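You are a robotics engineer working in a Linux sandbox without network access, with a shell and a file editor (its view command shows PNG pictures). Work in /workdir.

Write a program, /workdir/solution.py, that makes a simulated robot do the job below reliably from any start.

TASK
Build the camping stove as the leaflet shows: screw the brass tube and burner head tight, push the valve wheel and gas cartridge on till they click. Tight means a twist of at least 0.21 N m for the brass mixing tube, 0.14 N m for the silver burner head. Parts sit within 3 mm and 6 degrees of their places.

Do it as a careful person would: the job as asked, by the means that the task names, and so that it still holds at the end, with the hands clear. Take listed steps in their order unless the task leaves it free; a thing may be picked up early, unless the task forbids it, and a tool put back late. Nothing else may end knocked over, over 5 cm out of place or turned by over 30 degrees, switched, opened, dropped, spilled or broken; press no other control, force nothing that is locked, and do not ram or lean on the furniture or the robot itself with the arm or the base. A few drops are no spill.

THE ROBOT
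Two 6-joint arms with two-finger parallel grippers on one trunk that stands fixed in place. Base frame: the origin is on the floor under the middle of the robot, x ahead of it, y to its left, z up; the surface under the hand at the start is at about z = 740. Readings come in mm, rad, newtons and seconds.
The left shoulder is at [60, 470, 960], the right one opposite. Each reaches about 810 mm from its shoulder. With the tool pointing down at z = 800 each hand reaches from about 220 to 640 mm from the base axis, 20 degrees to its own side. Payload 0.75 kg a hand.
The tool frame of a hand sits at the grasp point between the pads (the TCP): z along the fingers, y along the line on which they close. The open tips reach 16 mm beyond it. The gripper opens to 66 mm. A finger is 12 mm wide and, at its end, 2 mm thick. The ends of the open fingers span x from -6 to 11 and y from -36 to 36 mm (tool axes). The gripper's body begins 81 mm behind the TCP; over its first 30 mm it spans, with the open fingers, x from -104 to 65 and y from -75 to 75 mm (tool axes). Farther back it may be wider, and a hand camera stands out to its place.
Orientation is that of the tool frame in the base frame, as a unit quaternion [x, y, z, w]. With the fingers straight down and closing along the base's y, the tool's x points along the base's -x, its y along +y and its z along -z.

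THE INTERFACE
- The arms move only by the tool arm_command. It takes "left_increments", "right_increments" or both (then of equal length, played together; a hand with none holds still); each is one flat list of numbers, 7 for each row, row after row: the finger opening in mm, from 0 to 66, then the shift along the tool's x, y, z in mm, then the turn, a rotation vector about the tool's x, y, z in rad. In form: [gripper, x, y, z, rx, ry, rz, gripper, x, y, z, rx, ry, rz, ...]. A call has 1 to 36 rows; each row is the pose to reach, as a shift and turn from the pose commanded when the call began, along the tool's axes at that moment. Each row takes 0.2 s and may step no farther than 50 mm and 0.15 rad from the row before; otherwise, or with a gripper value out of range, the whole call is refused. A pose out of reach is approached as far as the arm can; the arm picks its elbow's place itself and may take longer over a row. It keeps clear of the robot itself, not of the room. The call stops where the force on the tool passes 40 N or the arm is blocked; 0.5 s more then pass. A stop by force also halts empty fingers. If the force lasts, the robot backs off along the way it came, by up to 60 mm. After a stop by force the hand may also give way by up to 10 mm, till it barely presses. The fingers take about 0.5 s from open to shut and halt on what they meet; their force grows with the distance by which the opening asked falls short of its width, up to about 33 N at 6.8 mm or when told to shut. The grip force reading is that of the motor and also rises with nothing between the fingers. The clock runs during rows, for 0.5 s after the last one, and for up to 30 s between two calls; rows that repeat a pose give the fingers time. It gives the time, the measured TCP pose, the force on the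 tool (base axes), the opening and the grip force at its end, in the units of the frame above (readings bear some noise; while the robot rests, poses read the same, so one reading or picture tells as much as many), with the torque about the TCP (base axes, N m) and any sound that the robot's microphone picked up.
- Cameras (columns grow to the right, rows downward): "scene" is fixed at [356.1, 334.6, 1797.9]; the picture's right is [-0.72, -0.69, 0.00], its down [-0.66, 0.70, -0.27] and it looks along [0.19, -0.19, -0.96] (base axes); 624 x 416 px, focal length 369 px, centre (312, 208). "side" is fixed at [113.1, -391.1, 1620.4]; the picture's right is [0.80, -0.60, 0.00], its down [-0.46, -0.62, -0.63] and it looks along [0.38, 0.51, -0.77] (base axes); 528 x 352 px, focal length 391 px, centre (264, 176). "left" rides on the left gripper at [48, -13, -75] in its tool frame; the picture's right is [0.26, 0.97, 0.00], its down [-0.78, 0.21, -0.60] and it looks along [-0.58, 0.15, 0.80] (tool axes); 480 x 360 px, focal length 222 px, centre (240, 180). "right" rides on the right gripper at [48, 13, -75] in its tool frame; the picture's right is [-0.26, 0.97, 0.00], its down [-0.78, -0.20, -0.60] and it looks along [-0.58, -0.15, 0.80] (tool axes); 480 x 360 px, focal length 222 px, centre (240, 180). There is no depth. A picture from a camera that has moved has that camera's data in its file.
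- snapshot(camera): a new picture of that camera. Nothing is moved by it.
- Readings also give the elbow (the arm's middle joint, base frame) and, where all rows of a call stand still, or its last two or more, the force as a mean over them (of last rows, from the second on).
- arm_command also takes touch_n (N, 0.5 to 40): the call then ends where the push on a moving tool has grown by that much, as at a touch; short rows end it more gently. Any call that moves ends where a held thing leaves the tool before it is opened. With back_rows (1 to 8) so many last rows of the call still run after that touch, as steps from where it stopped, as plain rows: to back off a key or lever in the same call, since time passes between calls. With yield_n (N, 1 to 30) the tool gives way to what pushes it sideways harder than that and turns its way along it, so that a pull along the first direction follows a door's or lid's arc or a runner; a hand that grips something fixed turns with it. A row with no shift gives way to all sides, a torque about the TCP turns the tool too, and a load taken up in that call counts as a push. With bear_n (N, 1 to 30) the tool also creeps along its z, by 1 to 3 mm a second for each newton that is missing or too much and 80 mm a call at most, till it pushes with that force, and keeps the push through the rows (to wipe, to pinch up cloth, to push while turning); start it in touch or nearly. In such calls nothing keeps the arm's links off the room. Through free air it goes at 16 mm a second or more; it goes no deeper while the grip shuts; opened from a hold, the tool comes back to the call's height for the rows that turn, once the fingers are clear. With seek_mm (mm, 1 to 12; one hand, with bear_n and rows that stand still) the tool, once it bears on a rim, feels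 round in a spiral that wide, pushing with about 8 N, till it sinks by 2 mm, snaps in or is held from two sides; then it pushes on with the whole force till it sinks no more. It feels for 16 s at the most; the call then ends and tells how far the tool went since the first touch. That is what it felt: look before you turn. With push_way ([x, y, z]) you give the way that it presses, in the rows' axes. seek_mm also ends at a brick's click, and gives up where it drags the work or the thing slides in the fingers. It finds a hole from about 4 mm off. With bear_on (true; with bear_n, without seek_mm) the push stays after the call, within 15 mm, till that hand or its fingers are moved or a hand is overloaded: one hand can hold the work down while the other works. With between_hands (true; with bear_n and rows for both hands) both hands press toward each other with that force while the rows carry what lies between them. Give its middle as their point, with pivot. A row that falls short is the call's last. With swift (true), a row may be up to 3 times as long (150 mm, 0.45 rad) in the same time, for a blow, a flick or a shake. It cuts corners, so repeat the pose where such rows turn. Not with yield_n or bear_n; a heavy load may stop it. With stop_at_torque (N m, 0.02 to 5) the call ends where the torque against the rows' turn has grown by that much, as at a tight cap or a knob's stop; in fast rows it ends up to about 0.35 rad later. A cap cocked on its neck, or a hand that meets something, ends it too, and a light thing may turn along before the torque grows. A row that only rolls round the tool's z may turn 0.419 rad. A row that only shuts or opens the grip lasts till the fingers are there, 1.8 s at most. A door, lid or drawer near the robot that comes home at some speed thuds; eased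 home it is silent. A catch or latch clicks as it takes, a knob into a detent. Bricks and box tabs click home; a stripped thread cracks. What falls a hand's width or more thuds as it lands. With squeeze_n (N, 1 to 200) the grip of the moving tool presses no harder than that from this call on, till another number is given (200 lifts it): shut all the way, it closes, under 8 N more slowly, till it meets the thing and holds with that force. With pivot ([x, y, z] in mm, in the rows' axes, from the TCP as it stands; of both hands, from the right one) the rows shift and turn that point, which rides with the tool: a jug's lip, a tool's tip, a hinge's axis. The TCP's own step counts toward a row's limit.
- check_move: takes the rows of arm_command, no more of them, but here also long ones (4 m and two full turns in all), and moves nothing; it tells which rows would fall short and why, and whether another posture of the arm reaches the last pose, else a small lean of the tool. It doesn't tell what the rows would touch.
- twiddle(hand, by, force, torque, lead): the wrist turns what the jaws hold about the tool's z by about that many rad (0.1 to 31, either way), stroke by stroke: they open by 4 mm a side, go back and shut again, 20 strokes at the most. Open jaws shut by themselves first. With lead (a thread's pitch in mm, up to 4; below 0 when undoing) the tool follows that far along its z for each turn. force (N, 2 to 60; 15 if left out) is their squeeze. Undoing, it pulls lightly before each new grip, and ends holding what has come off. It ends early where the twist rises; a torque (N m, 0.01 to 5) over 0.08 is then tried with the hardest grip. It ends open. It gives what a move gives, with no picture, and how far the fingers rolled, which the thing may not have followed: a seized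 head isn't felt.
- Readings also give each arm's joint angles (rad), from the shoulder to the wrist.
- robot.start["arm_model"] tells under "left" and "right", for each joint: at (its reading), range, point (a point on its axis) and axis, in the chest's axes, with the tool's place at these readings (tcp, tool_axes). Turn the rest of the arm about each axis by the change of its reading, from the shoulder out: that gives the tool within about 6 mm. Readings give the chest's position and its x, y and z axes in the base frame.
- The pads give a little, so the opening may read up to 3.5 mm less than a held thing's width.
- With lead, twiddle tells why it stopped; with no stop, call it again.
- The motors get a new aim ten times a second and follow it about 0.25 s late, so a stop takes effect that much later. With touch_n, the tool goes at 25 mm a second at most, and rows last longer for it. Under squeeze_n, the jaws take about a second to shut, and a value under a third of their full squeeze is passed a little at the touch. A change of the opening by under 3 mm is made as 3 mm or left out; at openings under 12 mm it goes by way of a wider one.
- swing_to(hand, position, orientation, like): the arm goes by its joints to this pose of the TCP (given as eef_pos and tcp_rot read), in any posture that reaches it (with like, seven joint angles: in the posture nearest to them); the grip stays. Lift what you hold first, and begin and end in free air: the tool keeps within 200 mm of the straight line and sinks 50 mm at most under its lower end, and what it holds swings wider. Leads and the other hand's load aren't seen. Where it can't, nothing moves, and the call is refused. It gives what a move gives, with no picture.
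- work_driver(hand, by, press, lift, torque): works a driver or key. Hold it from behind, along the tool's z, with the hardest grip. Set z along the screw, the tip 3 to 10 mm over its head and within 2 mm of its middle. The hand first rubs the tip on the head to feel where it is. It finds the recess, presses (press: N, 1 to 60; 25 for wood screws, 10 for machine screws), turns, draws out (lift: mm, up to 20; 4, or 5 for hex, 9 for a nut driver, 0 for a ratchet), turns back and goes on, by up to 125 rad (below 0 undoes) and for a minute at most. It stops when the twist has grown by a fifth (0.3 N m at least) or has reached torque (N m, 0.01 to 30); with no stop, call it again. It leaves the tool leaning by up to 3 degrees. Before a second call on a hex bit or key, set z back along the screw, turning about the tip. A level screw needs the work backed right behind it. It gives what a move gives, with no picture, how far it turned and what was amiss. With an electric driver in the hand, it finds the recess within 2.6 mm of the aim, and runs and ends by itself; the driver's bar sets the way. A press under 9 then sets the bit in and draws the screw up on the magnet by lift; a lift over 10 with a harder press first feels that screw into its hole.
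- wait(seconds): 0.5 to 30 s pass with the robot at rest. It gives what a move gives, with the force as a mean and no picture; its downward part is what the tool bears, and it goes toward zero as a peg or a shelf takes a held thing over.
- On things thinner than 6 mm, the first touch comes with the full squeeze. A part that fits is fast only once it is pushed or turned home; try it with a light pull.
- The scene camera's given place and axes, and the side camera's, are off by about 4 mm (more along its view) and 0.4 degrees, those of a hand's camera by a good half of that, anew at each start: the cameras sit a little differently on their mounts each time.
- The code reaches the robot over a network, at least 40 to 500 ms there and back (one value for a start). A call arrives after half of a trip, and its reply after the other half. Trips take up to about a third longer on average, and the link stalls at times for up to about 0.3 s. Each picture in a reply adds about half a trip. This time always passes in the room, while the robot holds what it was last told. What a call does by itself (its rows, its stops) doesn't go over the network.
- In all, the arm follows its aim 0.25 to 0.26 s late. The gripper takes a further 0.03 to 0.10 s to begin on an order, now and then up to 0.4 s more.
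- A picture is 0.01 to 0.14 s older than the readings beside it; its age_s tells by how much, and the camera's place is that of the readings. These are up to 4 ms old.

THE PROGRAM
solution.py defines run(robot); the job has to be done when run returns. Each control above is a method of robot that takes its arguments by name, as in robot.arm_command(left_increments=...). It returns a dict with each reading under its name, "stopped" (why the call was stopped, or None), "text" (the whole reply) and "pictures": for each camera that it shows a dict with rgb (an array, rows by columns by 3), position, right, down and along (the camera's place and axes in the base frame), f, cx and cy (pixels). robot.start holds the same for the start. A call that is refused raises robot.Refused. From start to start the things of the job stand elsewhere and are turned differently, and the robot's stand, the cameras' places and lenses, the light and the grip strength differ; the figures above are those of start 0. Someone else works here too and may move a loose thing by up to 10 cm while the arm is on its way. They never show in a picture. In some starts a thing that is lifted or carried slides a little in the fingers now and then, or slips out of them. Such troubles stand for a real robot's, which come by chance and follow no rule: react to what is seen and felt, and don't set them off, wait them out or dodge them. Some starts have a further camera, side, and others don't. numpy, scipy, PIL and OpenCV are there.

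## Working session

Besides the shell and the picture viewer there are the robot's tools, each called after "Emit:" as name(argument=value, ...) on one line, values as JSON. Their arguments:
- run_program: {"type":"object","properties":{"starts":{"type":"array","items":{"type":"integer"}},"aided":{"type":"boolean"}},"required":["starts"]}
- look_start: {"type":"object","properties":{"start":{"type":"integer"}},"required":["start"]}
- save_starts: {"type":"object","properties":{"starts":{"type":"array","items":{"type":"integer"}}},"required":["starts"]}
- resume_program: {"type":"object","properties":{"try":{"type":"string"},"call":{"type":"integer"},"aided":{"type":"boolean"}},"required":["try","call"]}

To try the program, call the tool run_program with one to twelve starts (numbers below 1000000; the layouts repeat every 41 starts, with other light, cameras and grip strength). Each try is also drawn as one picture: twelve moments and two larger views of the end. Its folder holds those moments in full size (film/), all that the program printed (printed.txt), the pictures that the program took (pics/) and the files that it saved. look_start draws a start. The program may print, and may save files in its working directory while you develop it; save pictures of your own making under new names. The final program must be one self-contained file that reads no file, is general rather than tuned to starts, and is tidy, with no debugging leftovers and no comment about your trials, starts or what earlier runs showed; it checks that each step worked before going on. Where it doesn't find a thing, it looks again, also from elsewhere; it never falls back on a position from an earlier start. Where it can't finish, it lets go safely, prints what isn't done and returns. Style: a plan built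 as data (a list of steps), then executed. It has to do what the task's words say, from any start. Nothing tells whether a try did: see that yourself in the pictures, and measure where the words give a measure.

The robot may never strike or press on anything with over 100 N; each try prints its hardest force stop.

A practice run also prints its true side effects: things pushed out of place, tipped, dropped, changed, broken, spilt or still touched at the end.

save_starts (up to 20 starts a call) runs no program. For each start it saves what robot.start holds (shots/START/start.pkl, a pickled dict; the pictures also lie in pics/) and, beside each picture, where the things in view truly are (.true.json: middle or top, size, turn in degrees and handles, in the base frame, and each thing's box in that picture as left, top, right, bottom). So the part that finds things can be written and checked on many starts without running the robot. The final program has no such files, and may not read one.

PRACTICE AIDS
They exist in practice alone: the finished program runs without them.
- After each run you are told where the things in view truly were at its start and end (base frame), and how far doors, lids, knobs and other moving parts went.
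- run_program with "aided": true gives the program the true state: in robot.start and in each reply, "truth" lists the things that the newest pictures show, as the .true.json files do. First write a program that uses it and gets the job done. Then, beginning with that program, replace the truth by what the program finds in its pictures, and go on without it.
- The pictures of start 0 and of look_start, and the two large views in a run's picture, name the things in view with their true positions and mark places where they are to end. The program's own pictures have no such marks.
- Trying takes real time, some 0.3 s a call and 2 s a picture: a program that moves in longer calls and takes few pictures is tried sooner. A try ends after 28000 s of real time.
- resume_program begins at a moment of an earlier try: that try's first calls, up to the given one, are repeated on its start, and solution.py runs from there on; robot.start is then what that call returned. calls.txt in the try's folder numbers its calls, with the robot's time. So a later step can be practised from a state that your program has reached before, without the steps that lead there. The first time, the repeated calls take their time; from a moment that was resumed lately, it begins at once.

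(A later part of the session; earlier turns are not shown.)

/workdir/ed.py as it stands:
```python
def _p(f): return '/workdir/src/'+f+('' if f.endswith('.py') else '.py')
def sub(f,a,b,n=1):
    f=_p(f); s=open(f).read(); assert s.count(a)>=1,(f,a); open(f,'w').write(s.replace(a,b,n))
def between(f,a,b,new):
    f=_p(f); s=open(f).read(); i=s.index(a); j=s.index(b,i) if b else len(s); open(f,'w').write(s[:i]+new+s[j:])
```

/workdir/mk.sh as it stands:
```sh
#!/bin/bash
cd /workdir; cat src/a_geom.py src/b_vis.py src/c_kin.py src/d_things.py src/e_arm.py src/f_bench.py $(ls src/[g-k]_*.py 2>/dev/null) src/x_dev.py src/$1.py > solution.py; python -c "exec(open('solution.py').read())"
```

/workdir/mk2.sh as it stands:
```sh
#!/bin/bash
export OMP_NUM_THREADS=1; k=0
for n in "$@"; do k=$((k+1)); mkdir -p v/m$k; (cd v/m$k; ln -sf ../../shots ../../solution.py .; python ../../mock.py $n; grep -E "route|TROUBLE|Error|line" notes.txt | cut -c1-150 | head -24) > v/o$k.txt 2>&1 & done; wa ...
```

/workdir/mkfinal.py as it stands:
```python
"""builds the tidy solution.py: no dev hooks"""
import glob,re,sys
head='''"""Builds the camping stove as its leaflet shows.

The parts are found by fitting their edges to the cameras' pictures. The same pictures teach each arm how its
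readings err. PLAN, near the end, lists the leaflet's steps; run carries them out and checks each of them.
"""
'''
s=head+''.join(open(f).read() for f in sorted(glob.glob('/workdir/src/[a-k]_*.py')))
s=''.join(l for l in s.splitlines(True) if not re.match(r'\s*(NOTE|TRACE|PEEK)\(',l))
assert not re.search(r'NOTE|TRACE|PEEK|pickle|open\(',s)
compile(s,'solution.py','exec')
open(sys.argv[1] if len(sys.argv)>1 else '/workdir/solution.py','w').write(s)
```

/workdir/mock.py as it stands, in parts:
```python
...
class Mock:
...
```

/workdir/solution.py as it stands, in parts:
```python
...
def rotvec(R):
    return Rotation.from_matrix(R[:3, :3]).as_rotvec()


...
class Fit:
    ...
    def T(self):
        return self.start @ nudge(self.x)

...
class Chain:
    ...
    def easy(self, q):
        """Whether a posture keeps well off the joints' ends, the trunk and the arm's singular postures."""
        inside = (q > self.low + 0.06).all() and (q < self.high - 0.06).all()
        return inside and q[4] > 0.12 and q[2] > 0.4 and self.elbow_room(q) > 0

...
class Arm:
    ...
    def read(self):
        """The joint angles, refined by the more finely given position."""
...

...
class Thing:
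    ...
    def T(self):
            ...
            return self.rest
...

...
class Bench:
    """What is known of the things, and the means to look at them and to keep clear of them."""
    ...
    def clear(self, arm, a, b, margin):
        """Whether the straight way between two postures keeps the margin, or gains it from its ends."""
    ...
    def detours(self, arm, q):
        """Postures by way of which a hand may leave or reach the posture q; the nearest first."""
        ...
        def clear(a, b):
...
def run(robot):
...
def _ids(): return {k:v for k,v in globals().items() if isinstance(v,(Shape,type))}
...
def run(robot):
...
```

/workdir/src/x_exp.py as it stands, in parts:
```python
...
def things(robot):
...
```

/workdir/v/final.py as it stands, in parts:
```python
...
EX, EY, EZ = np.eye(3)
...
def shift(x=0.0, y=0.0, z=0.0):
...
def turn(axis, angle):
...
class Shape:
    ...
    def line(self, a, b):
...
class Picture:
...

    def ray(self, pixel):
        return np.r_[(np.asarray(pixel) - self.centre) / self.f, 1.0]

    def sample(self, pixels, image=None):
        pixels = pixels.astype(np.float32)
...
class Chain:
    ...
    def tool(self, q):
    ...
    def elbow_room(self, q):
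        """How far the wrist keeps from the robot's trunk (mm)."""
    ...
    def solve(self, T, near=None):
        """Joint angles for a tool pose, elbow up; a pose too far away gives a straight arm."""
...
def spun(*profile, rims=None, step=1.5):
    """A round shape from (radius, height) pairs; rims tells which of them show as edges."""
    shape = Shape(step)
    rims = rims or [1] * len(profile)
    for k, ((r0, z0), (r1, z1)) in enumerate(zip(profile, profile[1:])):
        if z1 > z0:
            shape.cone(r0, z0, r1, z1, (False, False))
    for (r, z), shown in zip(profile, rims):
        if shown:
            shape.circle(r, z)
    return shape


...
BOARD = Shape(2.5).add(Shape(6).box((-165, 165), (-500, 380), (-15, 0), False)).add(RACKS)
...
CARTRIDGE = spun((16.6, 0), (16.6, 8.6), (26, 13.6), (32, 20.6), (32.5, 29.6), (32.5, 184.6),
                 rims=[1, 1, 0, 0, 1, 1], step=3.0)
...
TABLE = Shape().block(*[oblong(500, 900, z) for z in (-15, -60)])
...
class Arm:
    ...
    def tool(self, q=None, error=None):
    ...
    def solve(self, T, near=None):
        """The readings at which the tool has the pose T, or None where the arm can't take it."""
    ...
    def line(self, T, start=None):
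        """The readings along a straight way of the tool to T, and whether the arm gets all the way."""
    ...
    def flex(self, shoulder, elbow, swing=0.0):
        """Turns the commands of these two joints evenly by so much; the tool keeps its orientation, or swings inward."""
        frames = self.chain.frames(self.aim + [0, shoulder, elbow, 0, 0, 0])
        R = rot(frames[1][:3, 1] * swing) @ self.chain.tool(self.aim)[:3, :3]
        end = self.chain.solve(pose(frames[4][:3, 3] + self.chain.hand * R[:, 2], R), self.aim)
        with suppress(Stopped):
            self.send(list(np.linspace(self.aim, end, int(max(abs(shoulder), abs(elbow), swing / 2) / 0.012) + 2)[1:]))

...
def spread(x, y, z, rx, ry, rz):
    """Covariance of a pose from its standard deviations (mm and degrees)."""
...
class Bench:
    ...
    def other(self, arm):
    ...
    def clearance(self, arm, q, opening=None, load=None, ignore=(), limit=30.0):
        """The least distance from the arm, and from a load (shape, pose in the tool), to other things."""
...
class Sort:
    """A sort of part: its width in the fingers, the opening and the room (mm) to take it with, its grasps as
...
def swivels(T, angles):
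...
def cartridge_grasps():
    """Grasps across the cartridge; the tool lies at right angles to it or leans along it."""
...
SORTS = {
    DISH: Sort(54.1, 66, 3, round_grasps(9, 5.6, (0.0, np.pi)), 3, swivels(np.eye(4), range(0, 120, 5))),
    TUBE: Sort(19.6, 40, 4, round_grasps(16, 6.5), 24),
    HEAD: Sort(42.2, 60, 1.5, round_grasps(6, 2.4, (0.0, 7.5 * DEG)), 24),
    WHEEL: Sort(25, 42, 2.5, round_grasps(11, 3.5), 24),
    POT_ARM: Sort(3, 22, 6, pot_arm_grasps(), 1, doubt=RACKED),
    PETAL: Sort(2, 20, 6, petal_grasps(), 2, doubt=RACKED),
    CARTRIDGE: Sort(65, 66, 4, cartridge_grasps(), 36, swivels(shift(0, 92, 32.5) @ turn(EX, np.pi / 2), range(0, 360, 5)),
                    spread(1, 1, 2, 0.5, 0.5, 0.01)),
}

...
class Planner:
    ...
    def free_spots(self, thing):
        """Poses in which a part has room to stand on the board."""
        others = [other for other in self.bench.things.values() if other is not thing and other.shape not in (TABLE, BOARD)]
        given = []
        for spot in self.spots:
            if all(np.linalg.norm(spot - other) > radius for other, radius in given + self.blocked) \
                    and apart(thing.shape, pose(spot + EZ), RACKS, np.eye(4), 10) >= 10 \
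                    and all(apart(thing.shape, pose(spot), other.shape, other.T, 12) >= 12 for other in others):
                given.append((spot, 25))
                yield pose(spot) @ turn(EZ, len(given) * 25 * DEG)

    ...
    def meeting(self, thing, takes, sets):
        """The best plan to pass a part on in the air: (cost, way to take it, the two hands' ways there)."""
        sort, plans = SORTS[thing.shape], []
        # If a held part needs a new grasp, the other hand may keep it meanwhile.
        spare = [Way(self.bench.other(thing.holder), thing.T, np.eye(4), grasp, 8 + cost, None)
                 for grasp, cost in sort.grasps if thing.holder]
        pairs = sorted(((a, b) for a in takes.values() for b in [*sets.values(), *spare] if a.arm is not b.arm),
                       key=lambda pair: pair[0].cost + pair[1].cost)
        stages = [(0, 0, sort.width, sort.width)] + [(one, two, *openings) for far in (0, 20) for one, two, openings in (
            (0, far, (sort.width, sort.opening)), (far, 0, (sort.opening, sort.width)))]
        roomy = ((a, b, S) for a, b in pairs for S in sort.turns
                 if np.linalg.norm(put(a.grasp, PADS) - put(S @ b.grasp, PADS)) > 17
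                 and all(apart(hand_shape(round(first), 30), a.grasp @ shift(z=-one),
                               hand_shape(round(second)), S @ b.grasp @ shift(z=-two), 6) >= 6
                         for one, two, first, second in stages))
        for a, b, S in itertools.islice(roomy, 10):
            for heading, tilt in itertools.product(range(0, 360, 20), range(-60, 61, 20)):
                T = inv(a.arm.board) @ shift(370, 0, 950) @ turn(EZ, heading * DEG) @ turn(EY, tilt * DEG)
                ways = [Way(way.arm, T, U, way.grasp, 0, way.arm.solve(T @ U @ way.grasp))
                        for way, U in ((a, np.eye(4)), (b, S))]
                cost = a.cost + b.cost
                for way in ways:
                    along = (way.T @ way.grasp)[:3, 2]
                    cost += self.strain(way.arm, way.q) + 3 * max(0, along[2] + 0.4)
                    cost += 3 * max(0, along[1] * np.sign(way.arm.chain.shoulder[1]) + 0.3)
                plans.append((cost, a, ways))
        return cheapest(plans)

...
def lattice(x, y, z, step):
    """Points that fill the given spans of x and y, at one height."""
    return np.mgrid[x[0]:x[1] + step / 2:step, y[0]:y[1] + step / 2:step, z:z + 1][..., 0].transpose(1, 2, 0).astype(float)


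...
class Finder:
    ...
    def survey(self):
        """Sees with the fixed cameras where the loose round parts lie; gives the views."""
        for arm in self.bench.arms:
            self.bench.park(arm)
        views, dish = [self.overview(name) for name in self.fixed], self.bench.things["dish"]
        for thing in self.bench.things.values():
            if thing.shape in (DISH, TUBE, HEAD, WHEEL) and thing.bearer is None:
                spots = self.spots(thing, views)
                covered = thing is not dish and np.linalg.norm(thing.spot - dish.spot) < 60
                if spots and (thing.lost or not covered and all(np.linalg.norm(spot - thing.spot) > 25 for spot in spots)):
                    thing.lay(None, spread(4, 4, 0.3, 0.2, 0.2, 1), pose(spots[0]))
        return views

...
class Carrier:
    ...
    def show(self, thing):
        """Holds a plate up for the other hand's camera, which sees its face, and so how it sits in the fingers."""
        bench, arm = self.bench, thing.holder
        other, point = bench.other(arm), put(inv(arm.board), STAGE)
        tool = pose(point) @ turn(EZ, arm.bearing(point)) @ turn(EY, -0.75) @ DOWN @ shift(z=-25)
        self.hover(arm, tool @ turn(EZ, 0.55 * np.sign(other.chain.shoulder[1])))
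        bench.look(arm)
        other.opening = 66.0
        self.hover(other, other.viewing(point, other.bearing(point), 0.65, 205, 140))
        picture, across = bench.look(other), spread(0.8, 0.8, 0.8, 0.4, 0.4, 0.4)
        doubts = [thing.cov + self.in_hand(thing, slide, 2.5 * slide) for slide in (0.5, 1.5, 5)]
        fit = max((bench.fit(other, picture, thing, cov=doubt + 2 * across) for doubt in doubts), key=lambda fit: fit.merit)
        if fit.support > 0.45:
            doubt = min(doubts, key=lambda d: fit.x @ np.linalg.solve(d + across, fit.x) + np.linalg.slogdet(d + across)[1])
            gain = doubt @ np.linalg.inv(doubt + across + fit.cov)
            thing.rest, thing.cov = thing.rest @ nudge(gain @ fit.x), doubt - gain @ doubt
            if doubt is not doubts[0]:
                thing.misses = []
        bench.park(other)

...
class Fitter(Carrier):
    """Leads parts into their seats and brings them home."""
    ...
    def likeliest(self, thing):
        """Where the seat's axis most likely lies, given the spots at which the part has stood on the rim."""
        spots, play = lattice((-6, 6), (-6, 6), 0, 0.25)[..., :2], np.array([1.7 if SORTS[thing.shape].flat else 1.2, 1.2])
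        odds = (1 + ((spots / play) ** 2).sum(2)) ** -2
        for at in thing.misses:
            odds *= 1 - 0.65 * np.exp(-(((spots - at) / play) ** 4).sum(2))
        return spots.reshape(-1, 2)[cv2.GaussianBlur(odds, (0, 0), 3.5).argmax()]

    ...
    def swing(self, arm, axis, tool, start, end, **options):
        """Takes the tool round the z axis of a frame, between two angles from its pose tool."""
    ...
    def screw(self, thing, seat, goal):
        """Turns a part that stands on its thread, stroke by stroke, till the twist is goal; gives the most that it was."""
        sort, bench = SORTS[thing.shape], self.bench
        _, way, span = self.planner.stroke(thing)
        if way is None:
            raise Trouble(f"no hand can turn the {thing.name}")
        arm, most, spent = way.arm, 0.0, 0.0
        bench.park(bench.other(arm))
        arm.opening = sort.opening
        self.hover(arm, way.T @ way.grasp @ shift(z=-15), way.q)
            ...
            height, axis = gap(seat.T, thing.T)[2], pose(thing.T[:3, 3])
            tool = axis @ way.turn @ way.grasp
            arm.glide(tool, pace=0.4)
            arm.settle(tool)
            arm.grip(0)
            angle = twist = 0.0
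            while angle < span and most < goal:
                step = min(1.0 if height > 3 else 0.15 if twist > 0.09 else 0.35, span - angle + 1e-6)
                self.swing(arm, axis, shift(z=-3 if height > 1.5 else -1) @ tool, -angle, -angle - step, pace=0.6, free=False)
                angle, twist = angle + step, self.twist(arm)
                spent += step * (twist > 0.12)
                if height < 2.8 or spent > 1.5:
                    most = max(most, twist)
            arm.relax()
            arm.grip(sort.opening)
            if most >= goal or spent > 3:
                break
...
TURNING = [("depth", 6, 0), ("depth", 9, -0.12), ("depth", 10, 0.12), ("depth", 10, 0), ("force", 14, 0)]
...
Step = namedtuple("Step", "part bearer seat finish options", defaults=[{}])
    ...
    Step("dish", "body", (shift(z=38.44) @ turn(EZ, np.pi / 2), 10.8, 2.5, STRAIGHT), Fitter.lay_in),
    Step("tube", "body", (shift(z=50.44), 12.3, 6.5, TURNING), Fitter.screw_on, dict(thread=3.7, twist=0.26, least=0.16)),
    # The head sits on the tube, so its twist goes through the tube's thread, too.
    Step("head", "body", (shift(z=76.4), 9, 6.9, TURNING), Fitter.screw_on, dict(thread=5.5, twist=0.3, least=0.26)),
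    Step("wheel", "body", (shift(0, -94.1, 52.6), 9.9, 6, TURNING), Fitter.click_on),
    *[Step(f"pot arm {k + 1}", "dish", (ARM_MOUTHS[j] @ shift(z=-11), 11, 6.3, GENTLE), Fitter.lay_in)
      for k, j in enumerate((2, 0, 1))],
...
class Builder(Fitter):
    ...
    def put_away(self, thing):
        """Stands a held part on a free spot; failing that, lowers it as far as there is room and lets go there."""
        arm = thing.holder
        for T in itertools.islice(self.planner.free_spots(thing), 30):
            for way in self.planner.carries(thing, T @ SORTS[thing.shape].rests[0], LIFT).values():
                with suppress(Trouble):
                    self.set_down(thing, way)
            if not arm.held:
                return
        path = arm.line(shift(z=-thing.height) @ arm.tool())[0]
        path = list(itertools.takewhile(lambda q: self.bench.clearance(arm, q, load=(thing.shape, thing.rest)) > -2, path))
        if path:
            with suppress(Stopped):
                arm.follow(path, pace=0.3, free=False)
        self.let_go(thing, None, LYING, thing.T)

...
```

```bash
cd /workdir && grep -n "\.ray(" src/*.py *.py | head -5; cat > tidy.py <<'EOF'
from ed import *
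sub('b_vis','''    def ray(self, pixel):
        return np.r_[(np.asarray(pixel) - self.centre) / self.f, 1.0]

''','')
sub('d_things','for k, ((r0, z0), (r1, z1)) in enumerate(zip(profile, profile[1:])):','for (r0, z0), (r1, z1) in zip(profile, profile[1:]):')
sub('e_arm','"""Turns the commands of these two joints evenly by so much; the tool keeps its orientation, or swings inward."""',
 '"""Turns the commands of these two joints evenly; the tool keeps its orientation, or swings inward."""')
sub('g_grasp','''    CARTRIDGE: Sort(65, 66, 4, cartridge_grasps(), 36, swivels(shift(0, 92, 32.5) @ turn(EX, np.pi / 2), range(0, 360, 5)),
                    spread(1, 1, 2, 0.5, 0.5, 0.01)),''','''    CARTRIDGE: Sort(65, 66, 4, cartridge_grasps(), 36,
                    swivels(shift(0, 92, 32.5) @ turn(EX, np.pi / 2), range(0, 360, 5)),
                    spread(1, 1, 2, 0.5, 0.5, 0.01)),''')
sub('g_grasp','''        return (max(0, stretch - 575) / 15) ** 2 + (max(0, 0.5 - room) / 0.3) ** 2 + (max(0, 0.5 - abs(q[4])) / 0.3) ** 2 \\
            + (max(0, 90 - arm.chain.elbow_room(q)) / 35) ** 2 + 0.03 * q[5] ** 2 + 0.2 * q[3] ** 2 + 2 * failures''',
'''        excesses = (stretch - 575) / 15, (0.5 - room) / 0.3, (0.5 - abs(q[4])) / 0.3, (90 - arm.chain.elbow_room(q)) / 35
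        return sum(max(0, excess) ** 2 for excess in excesses) + 0.03 * q[5] ** 2 + 0.2 * q[3] ** 2 + 2 * failures'''.replace('''        excesses = (stretch - 575) / 15, (0.5 - room) / 0.3, (0.5 - abs(q[4])) / 0.3, (90 - arm.chain.elbow_room(q)) / 35
''','''        excesses = [(stretch - 575) / 15, (0.5 - room) / 0.3, (0.5 - abs(q[4])) / 0.3,
                    (90 - arm.chain.elbow_room(q)) / 35]
'''))
sub('g_grasp','''        others = [other for other in self.bench.things.values() if other is not thing and other.shape not in (TABLE, BOARD)]''',
'''        others = [other for other in self.bench.things.values()
                  if other is not thing and other.shape not in (TABLE, BOARD)]''')
sub('g_grasp','''        stages = [(0, 0, sort.width, sort.width)] + [(one, two, *openings) for far in (0, 20) for one, two, openings in (
            (0, far, (sort.width, sort.opening)), (far, 0, (sort.opening, sort.width)))]''',
'''        # The stages of the exchange: how far back each hand is, and how wide open.
        stages = [(0, 0, sort.width, sort.width)]
        for far in (0, 20):
            stages += [(0, far, sort.width, sort.opening), (far, 0, sort.opening, sort.width)]''')
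sub('h_find','''    return np.mgrid[x[0]:x[1] + step / 2:step, y[0]:y[1] + step / 2:step, z:z + 1][..., 0].transpose(1, 2, 0).astype(float)''',
'''    grid = np.mgrid[x[0]:x[1] + step / 2:step, y[0]:y[1] + step / 2:step, z:z + 1]
    return grid[..., 0].transpose(1, 2, 0).astype(float)''')
sub('h_find','''                if spots and (thing.lost or not covered and all(np.linalg.norm(spot - thing.spot) > 25 for spot in spots)):''',
'''                moved = not covered and all(np.linalg.norm(spot - thing.spot) > 25 for spot in spots)
                if spots and (thing.lost or moved):''')
sub('i_skill','''        fit = max((bench.fit(other, picture, thing, cov=doubt + 2 * across) for doubt in doubts), key=lambda fit: fit.merit)''',
'''        fits = [bench.fit(other, picture, thing, cov=doubt + 2 * across) for doubt in doubts]
        fit = max(fits, key=lambda fit: fit.merit)''')
sub('i_skill','''            doubt = min(doubts, key=lambda d: fit.x @ np.linalg.solve(d + across, fit.x) + np.linalg.slogdet(d + across)[1])''',
'''            odds = [-fit.x @ np.linalg.solve(d + across, fit.x) - np.linalg.slogdet(d + across)[1] for d in doubts]
            doubt = doubts[np.argmax(odds)]''')
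sub('i_skill','''        spots, play = lattice((-6, 6), (-6, 6), 0, 0.25)[..., :2], np.array([1.7 if SORTS[thing.shape].flat else 1.2, 1.2])''',
'''        spots = lattice((-6, 6), (-6, 6), 0, 0.25)[..., :2]
        play = np.array([1.7 if SORTS[thing.shape].flat else 1.2, 1.2])''')
sub('i_skill','"""Turns a part that stands on its thread, stroke by stroke, till the twist is goal; gives the most that it was."""',
'"""Turns a part on its thread, stroke by stroke, till the twist is goal; gives the most that it was."""')
sub('i_skill','''                self.swing(arm, axis, shift(z=-3 if height > 1.5 else -1) @ tool, -angle, -angle - step, pace=0.6, free=False)''',
'''                pressed = shift(z=-3 if height > 1.5 else -1) @ tool
                self.swing(arm, axis, pressed, -angle, -angle - step, pace=0.6, free=False)''')
sub('j_plan','''    Step("tube", "body", (shift(z=50.44), 12.3, 6.5, TURNING), Fitter.screw_on, dict(thread=3.7, twist=0.26, least=0.16)),
    # The head sits on the tube, so its twist goes through the tube's thread, too.
    Step("head", "body", (shift(z=76.4), 9, 6.9, TURNING), Fitter.screw_on, dict(thread=5.5, twist=0.3, least=0.26)),''',
'''    Step("tube", "body", (shift(z=50.44), 12.3, 6.5, TURNING), Fitter.screw_on,
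         dict(thread=3.7, twist=0.26, least=0.16)),
    # The head sits on the tube, so its twist goes through the tube's thread, too.
    Step("head", "body", (shift(z=76.4), 9, 6.9, TURNING), Fitter.screw_on,
         dict(thread=5.5, twist=0.3, least=0.26)),''')
sub('j_plan','''        path = arm.line(shift(z=-thing.height) @ arm.tool())[0]
        path = list(itertools.takewhile(lambda q: self.bench.clearance(arm, q, load=(thing.shape, thing.rest)) > -2, path))''',
'''        path, load = arm.line(shift(z=-thing.height) @ arm.tool())[0], (thing.shape, thing.rest)
        path = list(itertools.takewhile(lambda q: self.bench.clearance(arm, q, load=load) > -2, path))''')
EOF
python tidy.py && python mkfinal.py v/final.py && python lint.py v/final.py; diff -r old/src14 src | head -120
```

```text
diff -r old/src14/b_vis.py src/b_vis.py
22,24d21
<     def ray(self, pixel):
<         return np.r_[(np.asarray(pixel) - self.centre) / self.f, 1.0]
< 
diff -r old/src14/d_things.py src/d_things.py
9c9
<     for k, ((r0, z0), (r1, z1)) in enumerate(zip(profile, profile[1:])):
---
>     for (r0, z0), (r1, z1) in zip(profile, profile[1:]):
diff -r old/src14/e_arm.py src/e_arm.py
238c238
<         """Turns the commands of these two joints evenly by so much; the tool keeps its orientation, or swings inward."""
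---
>         """Turns the commands of these two joints evenly; the tool keeps its orientation, or swings inward."""
diff -r old/src14/g_grasp.py src/g_grasp.py
79c79,80
<     CARTRIDGE: Sort(65, 66, 4, cartridge_grasps(), 36, swivels(shift(0, 92, 32.5) @ turn(EX, np.pi / 2), range(0, 360, 5)),
---
>     CARTRIDGE: Sort(65, 66, 4, cartridge_grasps(), 36,
>                     swivels(shift(0, 92, 32.5) @ turn(EX, np.pi / 2), range(0, 360, 5)),
122,123c123,125
<         return (max(0, stretch - 575) / 15) ** 2 + (max(0, 0.5 - room) / 0.3) ** 2 + (max(0, 0.5 - abs(q[4])) / 0.3) ** 2 \
<             + (max(0, 90 - arm.chain.elbow_room(q)) / 35) ** 2 + 0.03 * q[5] ** 2 + 0.2 * q[3] ** 2 + 2 * failures
---
>         excesses = [(stretch - 575) / 15, (0.5 - room) / 0.3, (0.5 - abs(q[4])) / 0.3,
>                     (90 - arm.chain.elbow_room(q)) / 35]
>         return sum(max(0, excess) ** 2 for excess in excesses) + 0.03 * q[5] ** 2 + 0.2 * q[3] ** 2 + 2 * failures
193c195,196
<         others = [other for other in self.bench.things.values() if other is not thing and other.shape not in (TABLE, BOARD)]
---
>         others = [other for other in self.bench.things.values()
>                   if other is not thing and other.shape not in (TABLE, BOARD)]
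222,223c225,228
<         stages = [(0, 0, sort.width, sort.width)] + [(one, two, *openings) for far in (0, 20) for one, two, openings in (
<             (0, far, (sort.width, sort.opening)), (far, 0, (sort.opening, sort.width)))]
---
>         # The stages of the exchange: how far back each hand is, and how wide open.
>         stages = [(0, 0, sort.width, sort.width)]
>         for far in (0, 20):
>             stages += [(0, far, sort.width, sort.opening), (far, 0, sort.opening, sort.width)]
diff -r old/src14/h_find.py src/h_find.py
22c22,23
<     return np.mgrid[x[0]:x[1] + step / 2:step, y[0]:y[1] + step / 2:step, z:z + 1][..., 0].transpose(1, 2, 0).astype(float)
---
>     grid = np.mgrid[x[0]:x[1] + step / 2:step, y[0]:y[1] + step / 2:step, z:z + 1]
>     return grid[..., 0].transpose(1, 2, 0).astype(float)
126c127,128
<                 if spots and (thing.lost or not covered and all(np.linalg.norm(spot - thing.spot) > 25 for spot in spots)):
---
>                 moved = not covered and all(np.linalg.norm(spot - thing.spot) > 25 for spot in spots)
>                 if spots and (thing.lost or moved):
diff -r old/src14/i_skill.py src/i_skill.py
98c98,99
<         fit = max((bench.fit(other, picture, thing, cov=doubt + 2 * across) for doubt in doubts), key=lambda fit: fit.merit)
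---
>         fits = [bench.fit(other, picture, thing, cov=doubt + 2 * across) for doubt in doubts]
>         fit = max(fits, key=lambda fit: fit.merit)
101c102,103
<             doubt = min(doubts, key=lambda d: fit.x @ np.linalg.solve(d + across, fit.x) + np.linalg.slogdet(d + across)[1])
---
>             odds = [-fit.x @ np.linalg.solve(d + across, fit.x) - np.linalg.slogdet(d + across)[1] for d in doubts]
>             doubt = doubts[np.argmax(odds)]
260c262,263
<         spots, play = lattice((-6, 6), (-6, 6), 0, 0.25)[..., :2], np.array([1.7 if SORTS[thing.shape].flat else 1.2, 1.2])
---
>         spots = lattice((-6, 6), (-6, 6), 0, 0.25)[..., :2]
>         play = np.array([1.7 if SORTS[thing.shape].flat else 1.2, 1.2])
396c399
<         """Turns a part that stands on its thread, stroke by stroke, till the twist is goal; gives the most that it was."""
---
>         """Turns a part on its thread, stroke by stroke, till the twist is goal; gives the most that it was."""
418c421,422
<                 self.swing(arm, axis, shift(z=-3 if height > 1.5 else -1) @ tool, -angle, -angle - step, pace=0.6, free=False)
---
>                 pressed = shift(z=-3 if height > 1.5 else -1) @ tool
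>                 self.swing(arm, axis, pressed, -angle, -angle - step, pace=0.6, free=False)
diff -r old/src14/j_plan.py src/j_plan.py
14c14,15
<     Step("tube", "body", (shift(z=50.44), 12.3, 6.5, TURNING), Fitter.screw_on, dict(thread=3.7, twist=0.26, least=0.16)),
---
>     Step("tube", "body", (shift(z=50.44), 12.3, 6.5, TURNING), Fitter.screw_on,
>          dict(thread=3.7, twist=0.26, least=0.16)),
16c17,18
<     Step("head", "body", (shift(z=76.4), 9, 6.9, TURNING), Fitter.screw_on, dict(thread=5.5, twist=0.3, least=0.26)),
---
>     Step("head", "body", (shift(z=76.4), 9, 6.9, TURNING), Fitter.screw_on,
>          dict(thread=5.5, twist=0.3, least=0.26)),
199,200c201,202
<         path = arm.line(shift(z=-thing.height) @ arm.tool())[0]
<         path = list(itertools.takewhile(lambda q: self.bench.clearance(arm, q, load=(thing.shape, thing.rest)) > -2, path))
---
>         path, load = arm.line(shift(z=-thing.height) @ arm.tool())[0], (thing.shape, thing.rest)
>         path = list(itertools.takewhile(lambda q: self.bench.clearance(arm, q, load=load) > -2, path))
```

```bash
cd /workdir && python mkfinal.py && cp solution.py old/final1.py && cp -r src old/src15 && python lint.py solution.py; grep -nE "NOTE|TRACE|PEEK|pickle|truth|open\(" solution.py; sed -n 1,200p mock.py | tail -40; cat summ.py | head -40; tail -c 1500 runs/050_start722/printed.txt; ls runs/050_start722
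```

```text
        s.r['time_s']+=.5; return s.reply()
    def snapshot(s,camera): s.pics+=1; return s.start
    def wait(s,**k): return s.reply()
    twiddle=swing_to=wait
def _look(s,arm):
    s.robot._r.pics+=1; p=type('P',(),{})(); p.located=True; return p
Bench.look=_look; Bench.measure=lambda s,*a,**k:True; Arm.BANDS=Arm.BANDS*1e-3
def checkpoint(*a): pass
Carrier.check_hold=lambda *a:None
Bench.fit=lambda *a,**k:type('F',(),dict(merit=0,support=0))()
def _sf(s,arm,p,thing,seat): return np.array([0,0,0,0,.08*(TAG[0]=='review' and not hasattr(thing,'redone') and thing.name[-1] in os.environ.get('REDO','')),0])
_h=Fitter.hold
def _hold(s,t):
    if not t.holder: t.redone=1
    _h(s,t)
Fitter.hold=_hold
import os
def PEEK(*a): pass
Arm.SAG=0; WEIGHTS.clear()
Fitter.seat_fit=_sf
def TRACE(*a): pass
def tr(F): return {t['name'].split()[-1]:t for t in F.robot.start['truth']}
def fb(F): c=tr(F)['board']['centre']; F.true=shift(c[0],c[1]+60,755); F.bench.shift_board(F.true); F.cameras['scene']=inv(F.true)
def sv(F):
    for a in F.bench.arms: F.bench.park(a)
    for n in('dish','tube','head','wheel'):
        t=tr(F)[n]; th=F.bench.things[n]
        if th.lost: th.lay(None,LYING,inv(F.true)@shift(*t['centre'][:2],755)@turn(EZ,(t['yaw']+180)*DEG))
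def loc(F,th): sv(F); assert F.close_look(th.T[:3,3]*[1,1,0],150+1.2*th.shape.ball[1])[0]
def ov(F,name,slid=0):
    a=F.bench.left; v=a.chain.tool(a.q)[:3,3]-put(F.true,(165,-500,0)); an=np.arctan2(v[1],v[0])-np.arctan2(790,-260)
    p=type('P',(),{})(); p.given=np.eye(4); return p,inv(F.true@shift(165,-500)@turn(EZ,an)@shift(-165,500))
Finder.find_board=fb; Finder.survey=sv; Finder.locate=loc; Finder.overview=ov
def sn(s):
    if np.random.rand()<.3: s.sounds.append('snap')
    return bool(s.sounds)
Bench.snapped=sn; Fitter.twist=lambda s,a:.4
if __name__=='__main__':
  for n in sys.argv[1:]:
    m=Mock(int(n)); t0=time.time(); run(m); print('start',n,'calls',m.calls,'pics',m.pics,'robot s',round(m.r['time_s']),'cpu',round(time.time()-t0))
"""python summ.py RUN : one line per start and step"""
import sys,glob,re,numpy as np
for d in sorted(glob.glob(f'runs/{sys.argv[1]}*')):
    L=open(d+'/notes.txt').read().split('\n'); out=[]; cur=None
    for i,l in enumerate(L):
        m=re.match(r'\[(\d+)\] STEP (.*)',l)
        if m: cur=dict(n=m[2].replace('pot arm ','a').replace('petal ','p')[:4],tries=0,sup=[],z=0,few=0,t=m[1]); out.append(cur)
        if not cur: continue
        if ' tight ' in l:
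            m=re.search(r'n(\d+) sup([\d.]+) z([\d.]+)',L[i+1]); cur['tries']+=.5
            if m: cur['sup'].append(float(m[2])); cur['z']=max(cur['z'],float(m[3]))
    print(d[-7:],' '.join(f"{c['n']}:{c['tries']:.0f}/{min(c['sup'],default=0):.2f}/{c['z']:.1f}" for c in out))
Trying again: the petal 1 doesn't go into its seat.
Trying again: the petal 2 doesn't go into its seat.
The stove is built.
calls.txt
ck_cartridge.pkl
ck_dish.pkl
ck_head.pkl
ck_petal1+.pkl
ck_petal1.pkl
ck_petal2++.pkl
ck_petal2+.pkl
ck_petal2.pkl
ck_petal3+.pkl
ck_petal3.pkl
ck_petal4.pkl
ck_petal5.pkl
ck_petal6.pkl
ck_potarm1.pkl
ck_potarm2.pkl
ck_potarm3.pkl
ck_review+.pkl
ck_review.pkl
ck_tube.pkl
ck_wheel.pkl
film
film.png
log.pkl
notes.txt
pics
printed.txt
sent.pkl
solution.py
```

```bash
cd /workdir && head -8 mock.py && timeout 550 ./mk2.sh 13 4 2>&1 | tail -30
```

```text
"""kinematic stand-in for smoke tests: python mock.py START"""
import json,sys
exec(open('solution.py').read())
class Mock:
    class Refused(Exception): pass
    def __init__(s,n):
        s.start=pickle.load(open(f'shots/{n}/start.pkl','rb')); T=json.load(open(f'shots/{n}/pics/000_scene.true.json'))['things']
        names={t['name'] for t in T}
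Traceback (most recent call last):
  File "/workdir/v/m1/../../mock.py", line 69, in <module>
    m=Mock(int(n)); t0=time.time(); run(m); print('start',n,'calls',m.calls,'pics',m.pics,'robot s',round(m.r['time_s']),'cpu',round(time.time()-t0))
  File "/workdir/v/m1/../../mock.py", line 7, in __init__
    s.start=pickle.load(open(f'shots/{n}/start.pkl','rb')); T=json.load(open(f'shots/{n}/pics/000_scene.true.json'))['things']
            ^^^^^^
NameError: name 'pickle' is not defined. Did you forget to import 'pickle'?
Traceback (most recent call last):
  File "/workdir/v/m2/../../mock.py", line 69, in <module>
    m=Mock(int(n)); t0=time.time(); run(m); print('start',n,'calls',m.calls,'pics',m.pics,'robot s',round(m.r['time_s']),'cpu',round(time.time()-t0))
  File "/workdir/v/m2/../../mock.py", line 7, in __init__
    s.start=pickle.load(open(f'shots/{n}/start.pkl','rb')); T=json.load(open(f'shots/{n}/pics/000_scene.true.json'))['things']
            ^^^^^^
NameError: name 'pickle' is not defined. Did you forget to import 'pickle'?
[921] route 0 13
[937] route 9 0
[1357] TROUBLE the cartridge doesn't click
```

```bash
cd /workdir && sed -i 's/^import json,sys$/import json,sys,pickle,time\nTAG=[""]/' mock.py && rm -f v/m*/notes.txt && timeout 560 ./mk2.sh 13 4 2>&1 | tail -30
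```

```text
  File "<string>", line 2348, in run
  File "<string>", line 2166, in prepare
  File "<string>", line 734, in begin
  File "<string>", line 801, in follow
  File "<string>", line 757, in send
  File "/workdir/v/m1/../../mock.py", line 31, in arm_command
    s.r['time_s']+=.5; return s.reply()
                              ~~~~~~~^^
  File "/workdir/v/m1/../../mock.py", line 17, in reply
    g=s.g[k]; B=BENCH[0]; a=B.left if k=='left' else B.right
                ^^^^^
NameError: name 'BENCH' is not defined. Did you mean: 'Bench'?
grep: notes.txt: No such file or directory
Traceback (most recent call last):
  File "/workdir/v/m2/../../mock.py", line 70, in <module>
    m=Mock(int(n)); t0=time.time(); run(m); print('start',n,'calls',m.calls,'pics',m.pics,'robot s',round(m.r['time_s']),'cpu',round(time.time()-t0))
                                    ~~~^^^
  File "<string>", line 2348, in run
  File "<string>", line 2166, in prepare
  File "<string>", line 734, in begin
  File "<string>", line 801, in follow
  File "<string>", line 757, in send
  File "/workdir/v/m2/../../mock.py", line 31, in arm_command
    s.r['time_s']+=.5; return s.reply()
                              ~~~~~~~^^
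  File "/workdir/v/m2/../../mock.py", line 17, in reply
    g=s.g[k]; B=BENCH[0]; a=B.left if k=='left' else B.right
                ^^^^^
NameError: name 'BENCH' is not defined. Did you mean: 'Bench'?
grep: notes.txt: No such file or directory
```

```bash
cd /workdir && sed -i '/^TAG=\[""\]$/d' mock.py && ./mk.sh e14 && timeout 560 ./mk2.sh 13 4 2>&1 | tail -30; python mkfinal.py; cmp solution.py old/final1.py && echo "final in place"
```

```text
Trying again: there is no free way for the left hand.
Trying again: there is no free way for the left hand.
Trying again: there is no free way for the left hand.
Trying again: there is no free way for the left hand.
Trying again: there is no free way for the left hand.
Trying again: there is no free way for the left hand.
Stopping: there is no free way for the left hand.
Not done: head, wheel, pot arm 1, pot arm 2, pot arm 3, petal 1, petal 2, petal 3, petal 4, petal 5, petal 6, cartridge.
start 13 calls 152 pics 37 robot s 578 cpu 23
[578] TROUBLE there is no free way for the left hand
[578] TROUBLE there is no free way for the left hand
[578] TROUBLE there is no free way for the left hand
[578] TROUBLE there is no free way for the left hand
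[578] TROUBLE there is no free way for the left hand
[578] TROUBLE there is no free way for the left hand
[578] TROUBLE there is no free way for the left hand
The stove is built.
start 4 calls 430 pics 128 robot s 1390 cpu 63
[419] route 8 2
final in place
```

```bash
cd /workdir && tail -40 v/m1/notes.txt | cut -c1-200; sed -n 1,40p mock.py; cat src/x_dev.py
```

```text
[442] pick left dish gap 52.9 off [ 0.04 -0.11 -0.01  0.03  0.02 -0.02]
[443] lifted 22.02 52.9
[443] direct 0.04 stretch 520.71 tilt 9.98 lean 0.0
[450]   toward [0. 0.] 20.8 -> [-0.04  0.04 20.77  0.   -0.01 -0.01] [-0.1 -0.6  0. ]
[451]   toward [0. 0.] 15.8 -> [-0.07  0.06 15.79  0.   -0.   -0.01] [-0.1 -0.6  0. ]
[451]   try 0 [0. 0.] [0. 0.] [-0.07  0.06 15.79]
[453]   toward [0. 0.] 4.8 -> [-0.1   0.07  4.8   0.   -0.   -0.01] [-0.1 -0.6  0. ]
[454]   toward [0. 0.] 1.8 -> [-0.01  0.02  1.78 -0.02 -0.03 -0.03] [-0.1 -0.6  0. ]
[455]   push 5 0.0 -> [ 2.63  3.24 -6.54  0.76 -0.64 -0.06] [-0.1 -0.6  0. ] [ 0.02  0.03 -0.02]
[459] judged dish [0. 0. 0. 0. 0. 0.] 1
[459] STEP tube
[479] direct 1.62 stretch 472.53 tilt 20.0 lean 0.0
[507] pick left tube gap 18.4 off [-0.03 -0.04 -0.02  0.01  0.   -0.01]
[508] lifted 22.03 18.4
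[508] direct 0.0 stretch 472.56 tilt 20.0 lean 0.0
[516]   toward [0. 0.] 22.3 -> [-0.04  0.   22.25  0.    0.   -0.  ] [-0.1 -0.6  0. ]
[517]   toward [0. 0.] 17.3 -> [-0.03 -0.02 17.27 -0.    0.   -0.  ] [-0.1 -0.6  0. ]
[517]   try 0 [0. 0.] [0. 0.] [-0.03 -0.02 17.27]
[519]   toward [0. 0.] 6.3 -> [-0.03 -0.04  6.29 -0.   -0.   -0.  ] [-0.1 -0.6  0. ]
[520]   push 5 0.0 -> [-3.91  2.96 -2.67  0.7   0.94  0.03] [-0.1 -0.6  0. ] [ 0.02  0.03 -0.02]
[525] stroke left 2.88 tilt 0.0 [ 0.56  0.79  1.12 -0.    1.24  1.43]
[537]    turn 1.0 h 3.7 twist 0.4 lag -0.04 [-0.02  0.02  2.99] [-0.1 -0.6  0. ]
[541]    turn 2.0 h 3.7 twist 0.4 lag -0.04 [0.01 0.04 2.97] [-0.1 -0.6  0. ]
[547] most 0.4
[547] STEP head
[578] direct 5.07 stretch 529.39 tilt 20.0 lean 0.0
[578] TROUBLE there is no free way for the left hand
[578] STEP head
[578] TROUBLE there is no free way for the left hand
[578] STEP head
[578] TROUBLE there is no free way for the left hand
[578] STEP head
[578] TROUBLE there is no free way for the left hand
[578] STEP head
[578] TROUBLE there is no free way for the left hand
[578] STEP head
[578] TROUBLE there is no free way for the left hand
[578] STEP head
[578] TROUBLE there is no free way for the left hand
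real 22.740181354995002 cpu 22.782061808 {'calls': 1.0431463330751285, 'pics': 0.0} calls 152 pics 0
"""kinematic stand-in for smoke tests: python mock.py START"""
import json,sys,pickle,time
exec(open('solution.py').read())
class Mock:
    class Refused(Exception): pass
    def __init__(s,n):
        s.start=pickle.load(open(f'shots/{n}/start.pkl','rb')); T=json.load(open(f'shots/{n}/pics/000_scene.true.json'))['things']
        names={t['name'] for t in T}
        s.start['truth']=T+[t for t in json.load(open(f'shots/{n}/pics/000_side.true.json'))['things'] if t['name'] not in names]
        s.C={k:Chain(s.start,k) for k in('left','right')}; s.r=dict(s.start); s.r['text']=''; s.calls=s.pics=0
        s.q={k:np.array(s.start[k+'_joint angles'])[Chain.USED] for k in s.C}; s.g={k:66 for k in s.C}
    def reply(s):
        s.r=dict(s.r); s.calls+=1
        for k,C in s.C.items():
            s.r[k+'_joint angles']=np.insert(s.q[k],2,0); s.r[k+'_eef_pos']=C.tool(s.q[k])[:3,3]
            g=s.g[k]; B=BENCH[0]; a=B.left if k=='left' else B.right
            for t in B.things.values():
                if t.shape in SORTS and (t is a.held or t.shape.distance(put(inv(t.T)@a.tool(s.q[k]),[[3,0,10],[3,0,0]]),5)<2.5): g=max(g,SORTS[t.shape].width-1.2)
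            if g<2 and TAG[0]=="": g=26
            s.r[k+'_finger_gap']=g
        return s.r
    def arm_command(s,**kw):
        for k,C in s.C.items():
            if k+'_increments' in kw:
                rows=np.array(kw[k+'_increments']).reshape(-1,7); T0=P=C.tool(s.q[k]); assert len(rows)<=36
                for r in rows:
                    T=T0@nudge(r[1:]); d=gap(P,T); assert np.linalg.norm(d[:3])<50 and np.linalg.norm(d[3:])<.15,d
                    s.q[k]=C.solve(T,s.q[k]); P=T; s.g[k]=r[0]; s.r['time_s']+=.2
                    assert (s.q[k]>C.low).all() and (s.q[k]<C.high).all(),s.q[k]
        s.r['time_s']+=.5; return s.reply()
    def snapshot(s,camera): s.pics+=1; return s.start
    def wait(s,**k): return s.reply()
    twiddle=swing_to=wait
def _look(s,arm):
    s.robot._r.pics+=1; p=type('P',(),{})(); p.located=True; return p
Bench.look=_look; Bench.measure=lambda s,*a,**k:True; Arm.BANDS=Arm.BANDS*1e-3
def checkpoint(*a): pass
Carrier.check_hold=lambda *a:None
Bench.fit=lambda *a,**k:type('F',(),dict(merit=0,support=0))()
def _sf(s,arm,p,thing,seat): return np.array([0,0,0,0,.08*(TAG[0]=='review' and not hasattr(thing,'redone') and thing.name[-1] in os.environ.get('REDO','')),0])


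import pickle, time, traceback, builtins
_NF=[]
def say(*a):
    if not _NF: _NF.append(open('notes.txt','w'))
    builtins.print(*a,file=_NF[0],flush=True)
LOG=[]; VERB=[1]; TAG=['']; BENCH=[None]; CLOCK=dict(calls=0.,pics=0.)
np.set_printoptions(precision=2,suppress=True,linewidth=170)
def TRACE(tag,arm,fit):
    say(f'  {arm.side[0] if arm else "-"} {tag} n{fit.count} sup{fit.support:.2f} z{fit.surprise:.1f}',np.r_[fit.x[:3],fit.x[3:]/DEG] if tag!='look' else (lambda g:np.r_[g[:3],g[3:]/DEG])(gap(inv(fit.start),inv(fit.T))),f'#{len(LOG)-hasattr(fit.picture,"rec")}')
    p=fit.picture; B=BENCH[0]
    if not hasattr(p,'rec'):
        p.rec=dict(rgb=p.rgb,f=p.f,fits=[],tag=TAG[0],given=p.given,t=now(),side=None); LOG.append(p.rec)
    if arm: p.rec.update(side=arm.side,q=arm.q,gap=arm.gap,cam=arm.camera(),tool=arm.tool(),otool=B.other(arm).tool(),ogap=B.other(arm).gap,things={n:t.T for n,t in B.things.items()},error=arm.error)
    p.rec['fits'].append((tag,fit.T,fit.linear(*fit.visible())[0].astype(np.float32) if fit.count>0 else np.zeros((0,2)),fit.support))
def now(): return max(x.reply["time_s"] for x in BENCH[0].arms)
def NOTE(*a):
    if a[0]=='STEP': TAG[0]=a[1]; checkpoint(WORKER[0],a[1].replace(' ',''))
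    say(f'[{now():.0f}]',*[np.round(x,2) if isinstance(x,float) else x for x in a])
def PEEK(W,arm,what):
    if TAG[0]!='cartridge': return
    B=W.bench; p=B.picture(arm.side); t=B.things['cartridge']; b=B.things['body']; seat=Seat(b,*PLAN[-1].seat)
    f=B.fit(arm,p,t,cov=spread(2,3,2,3,2,.01)); g=B.fit(arm,p,b,cov=spread(1,1,2,2,1,1)); TRACE('peek',arm,f); TRACE('peekbody',arm,g)
    NOTE('peek',what,'can',gap(seat.T,arm.camera()@f.T)[:5]*[1,1,1,57,57],'body',gap(np.eye(4),arm.camera()@g.T)*[1,1,1,57,57,57],'gap',arm.gap,arm.reading('gripper_force'),'tool',arm.tool()[:3,3])
class Counted:
    def __init__(s,r): s._r=r; s.n=0; s.start=r.start; s.Refused=r.Refused
    def __getattr__(s,k):
        f=getattr(s._r,k)
        def g(*a,**kw):
            t=time.monotonic(); out=f(*a,**kw); s.n+=1; CLOCK['pics' if k=='snapshot' else 'calls']+=time.monotonic()-t
            o=[l for l in out.get('text','').split('\n') if not l.startswith(('left_','right_','chest','time')) and 'joints allow' not in l and 'stops so far' not in l and l.strip()] if k!='snapshot' else []
            if o: say(f'  !! call {s.n} {k} t={out.get("time_s")}',o)
            return out
        return g
def _ids(): return {k:v for k,v in globals().items() if isinstance(v,(Shape,type))}
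DONE=set(); WORKER=[None]
def checkpoint(W,name):
    while name in DONE: name+='+'
    DONE.add(name); ids={id(v):k for k,v in _ids().items()}; ids[id(W.robot)]='ROBOT'
    class P(pickle.Pickler):
        def persistent_id(s,o): return ids.get(id(o))
    P(open(f'ck_{name}.pkl','wb')).dump((W,W.robot.n)); say('CHECKPOINT',name,'call',W.robot.n)
def resume(robot,run,name):
    import glob
    ids=_ids(); ids['ROBOT']=robot
    class U(pickle.Unpickler):
        def persistent_load(s,k): return ids[k]
    W,n=U(open(glob.glob(f'/workdir/runs/{run}*/ck_{name}.pkl')[0],'rb')).load(); robot.n=n; BENCH[0]=W.bench; WORKER[0]=W
    return W
_init=Carrier.__init__
def _i(s,r): _init(s,r); BENCH[0]=s.bench; WORKER[0]=s
Carrier.__init__=_i
SENT=[]; _send=Arm.send
def _s(s,aims,**k):
    try: _send(s,aims,**k)
    finally: SENT.append(dict(tag=TAG[0],side=s.side,q=s.q,aim=aims[-1],F=s.reading('wrist_force'),M=s.reading('moment'),held=s.held and s.held.name,stop=s.reply['stopped'],t=s.reply['time_s'],hold=s.holding(s.q),band=s.lag[:,1].copy()))
Arm.send=_s
final_run=run
def run(robot):
    R=Counted(robot); t0=time.monotonic()
    try: main(R)
    except Exception as e: say(traceback.format_exc()); print('CRASH',repr(e)[:200])
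    pickle.dump(LOG,open('log.pkl','wb')); pickle.dump(SENT,open('sent.pkl','wb'))
    say('real',time.monotonic()-t0,'cpu',time.process_time(),CLOCK,'calls',R.n,'pics',len(LOG))
```

```bash
cd /workdir && ./mk.sh e14 && cp solution.py v/dev.py && python mkfinal.py && cat > t50.py <<'EOF'
import sys,pickle,traceback,os
os.chdir('/workdir/v')
exec(open('/workdir/v/dev.py').read())
class R: pass
ids=_ids(); ids['ROBOT']=R()
class U(pickle.Unpickler):
    def persistent_load(s,k): return ids[k]
W,n=U(open('/workdir/v/m1/ck_head+.pkl','rb')).load(); B=W.bench; BENCH[0]=B
for a in B.arms:
    print(a.side,'q',a.q,'park',a.parking,'tool',a.tool()[:3,3],'clear',B.clearance(a,a.q),'easy',a.chain.easy(a.q),'open',a.opening)
for n,t in B.things.items(): print(n,t.T[:3,3],t.lost)
a=B.left
for p in B.detours(a,a.q): print(p,a.chain.easy(p),round(B.clearance(a,p),1),B.clear(a,a.q,p,20),B.clear(a,p,a.parking,20))
for n,t in B.things.items(): print(n,B.clearance(a,a.q,ignore=[x for x in B.things.values() if x is not t]+[B.right]))
print('other',B.clearance(a,a.q,ignore=list(B.things.values())))
EOF
python t50.py
```

```text
Traceback (most recent call last):
  File "/workdir/t50.py", line 8, in <module>
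    W,n=U(open('/workdir/v/m1/ck_head+.pkl','rb')).load(); B=W.bench; BENCH[0]=B
          ~~~~^^^^^^^^^^^^^^^^^^^^^^^^^^^^^^^^^^^
FileNotFoundError: [Errno 2] No such file or directory: '/workdir/v/m1/ck_head+.pkl'
```

```bash
cd /workdir && mkdir -p v/m3 && cd v/m3 && ln -sf ../../shots . && cp ../dev.py solution.py && cat > t.py <<'EOF'
import sys
n=int(sys.argv[1])
src=open('/workdir/mock.py').read().split("if __name__=='__main__':")[0]
exec(src)
_r=Bench.route
def r(B,a,goal,*x,**k):
    try: return _r(B,a,goal,*x,**k)
    except Trouble:
        traceback.print_stack(limit=6)
        print('goal',goal,B.clearance(a,goal))
        for b in B.arms: print(b.side,'q',b.q,'park',b.parking,'tool',b.tool()[:3,3],'clear',B.clearance(b,b.q),'easy',b.chain.easy(b.q),'open',b.opening)
        for n,t in B.things.items(): print(n,t.T[:3,3],t.lost,round(B.clearance(a,a.q,ignore=[x for x in B.things.values() if x is not t]+[B.other(a)]),1))
        print('other',B.clearance(a,a.q,ignore=list(B.things.values())))
        for p in B.detours(a,a.q): print(p,a.chain.easy(p),round(B.clearance(a,p),1),B.clear(a,a.q,p,20),B.clear(a,p,goal,20))
        print('board',a.board[:3,3],rotvec(a.board))
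        os._exit(0)
Bench.route=r
run(Mock(n))
EOF
OMP_NUM_THREADS=1 python -u t.py 13
```

```text
goal [ 0.74  1.01  0.78 -0.06  1.01 -2.98] 12.562096884997949
left q [ 1.01  1.13  0.66 -0.72  1.22  1.5 ] park [-0.09 -0.42  2.05 -0.    1.51 -0.09] tool [ -33.96 -175.85   59.06] clear 17.9775142734658 easy True open 60
right q [-0.09 -0.42  2.05 -0.    1.51 -0.09] park [-0.09 -0.42  2.05  0.    1.51 -0.09] tool [-282.67 -651.72  285.39] clear 30.0 easy True open 66.0
table [0. 0. 0.] False 30.0
leaflet [0. 0. 0.] False 30.0
board [0. 0. 0.] False 30.0
body [0. 0. 0.] False 18.0
cartridge [ 115.  -141.9   32.5] False 30.0
dish [ 0.    0.   38.44] False 30.0
tube [ 0.    0.   50.44] False 30.0
head [  33. -159.    0.] False 30.0
wheel [ -13. -277.    0.] False 30.0
petal 1 [ 50. 125.   0.] False 30.0
petal 2 [ 50. 165.   0.] False 30.0
petal 3 [ 50. 205.   0.] False 30.0
petal 4 [ 50. 245.   0.] False 30.0
petal 5 [ 50. 285.   0.] False 30.0
petal 6 [ 50. 325.   0.] False 30.0
pot arm 1 [-95. 190.   0.] False 30.0
pot arm 2 [-95. 240.   0.] False 30.0
pot arm 3 [-95. 290.   0.] False 30.0
other 30.0
[ 1.01  1.09  0.64 -0.71  1.27  1.46] True 30.0 False False
[ 1.04  1.07  0.72 -0.72  1.25  1.52] True 30.0 False False
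[ 1.01  1.01  0.66 -0.72  1.34  1.5 ] True 30.0 False False
[ 1.01  1.06  0.61 -0.7   1.31  1.42] True 30.0 False False
[ 1.07  1.02  0.75 -0.72  1.28  1.53] True 30.0 False False
[ 1.01  0.94  0.73 -0.72  1.34  1.5 ] True 30.0 False False
[ 1.12  0.95  0.77 -0.71  1.35  1.53] True 30.0 False False
[ 1.01  0.83  0.66 -0.72  1.52  1.5 ] True 30.0 False False
[ 1.01  1.05  0.49 -0.68  1.41  1.33] True 30.0 False False
[ 1.01  0.65  0.84 -0.72  1.52  1.5 ] True 30.0 False False
[ 1.01  0.63  0.66 -0.72  1.72  1.5 ] True 30.0 False False
[ 1.01  0.33  0.96 -0.72  1.72  1.5 ] True 30.0 False True
board [515.05 183.72 755.  ] [0.   0.   0.09]  File "<string>", line 1812, in fetch
  File "<string>", line 1662, in pick
  File "<string>", line 1679, in seize
  File "<string>", line 1652, in hover
  File "<string>", line 1150, in travel
  File "/workdir/v/m3/t.py", line 9, in r
    traceback.print_stack(limit=6)
```

```bash
cd /workdir/v/m3 && sed -i "s/        print('board',a.board/        print([(L,round(B.clearance(a,a.q,limit=L),1)) for L in (10,15,20,25,30,40,80)]); print('board',a.board/" t.py && OMP_NUM_THREADS=1 python -u t.py 13 2>&1 | grep "(10,"; cd /workdir; grep -l "no free way" runs/04[0-9]*/notes.txt runs/050*/notes.txt
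```

```text
[(10, 10), (15, 15), (20, 20), (25, np.float64(18.0)), (30, np.float64(18.0)), (40, np.float64(18.0)), (80, np.float64(18.0))]
```

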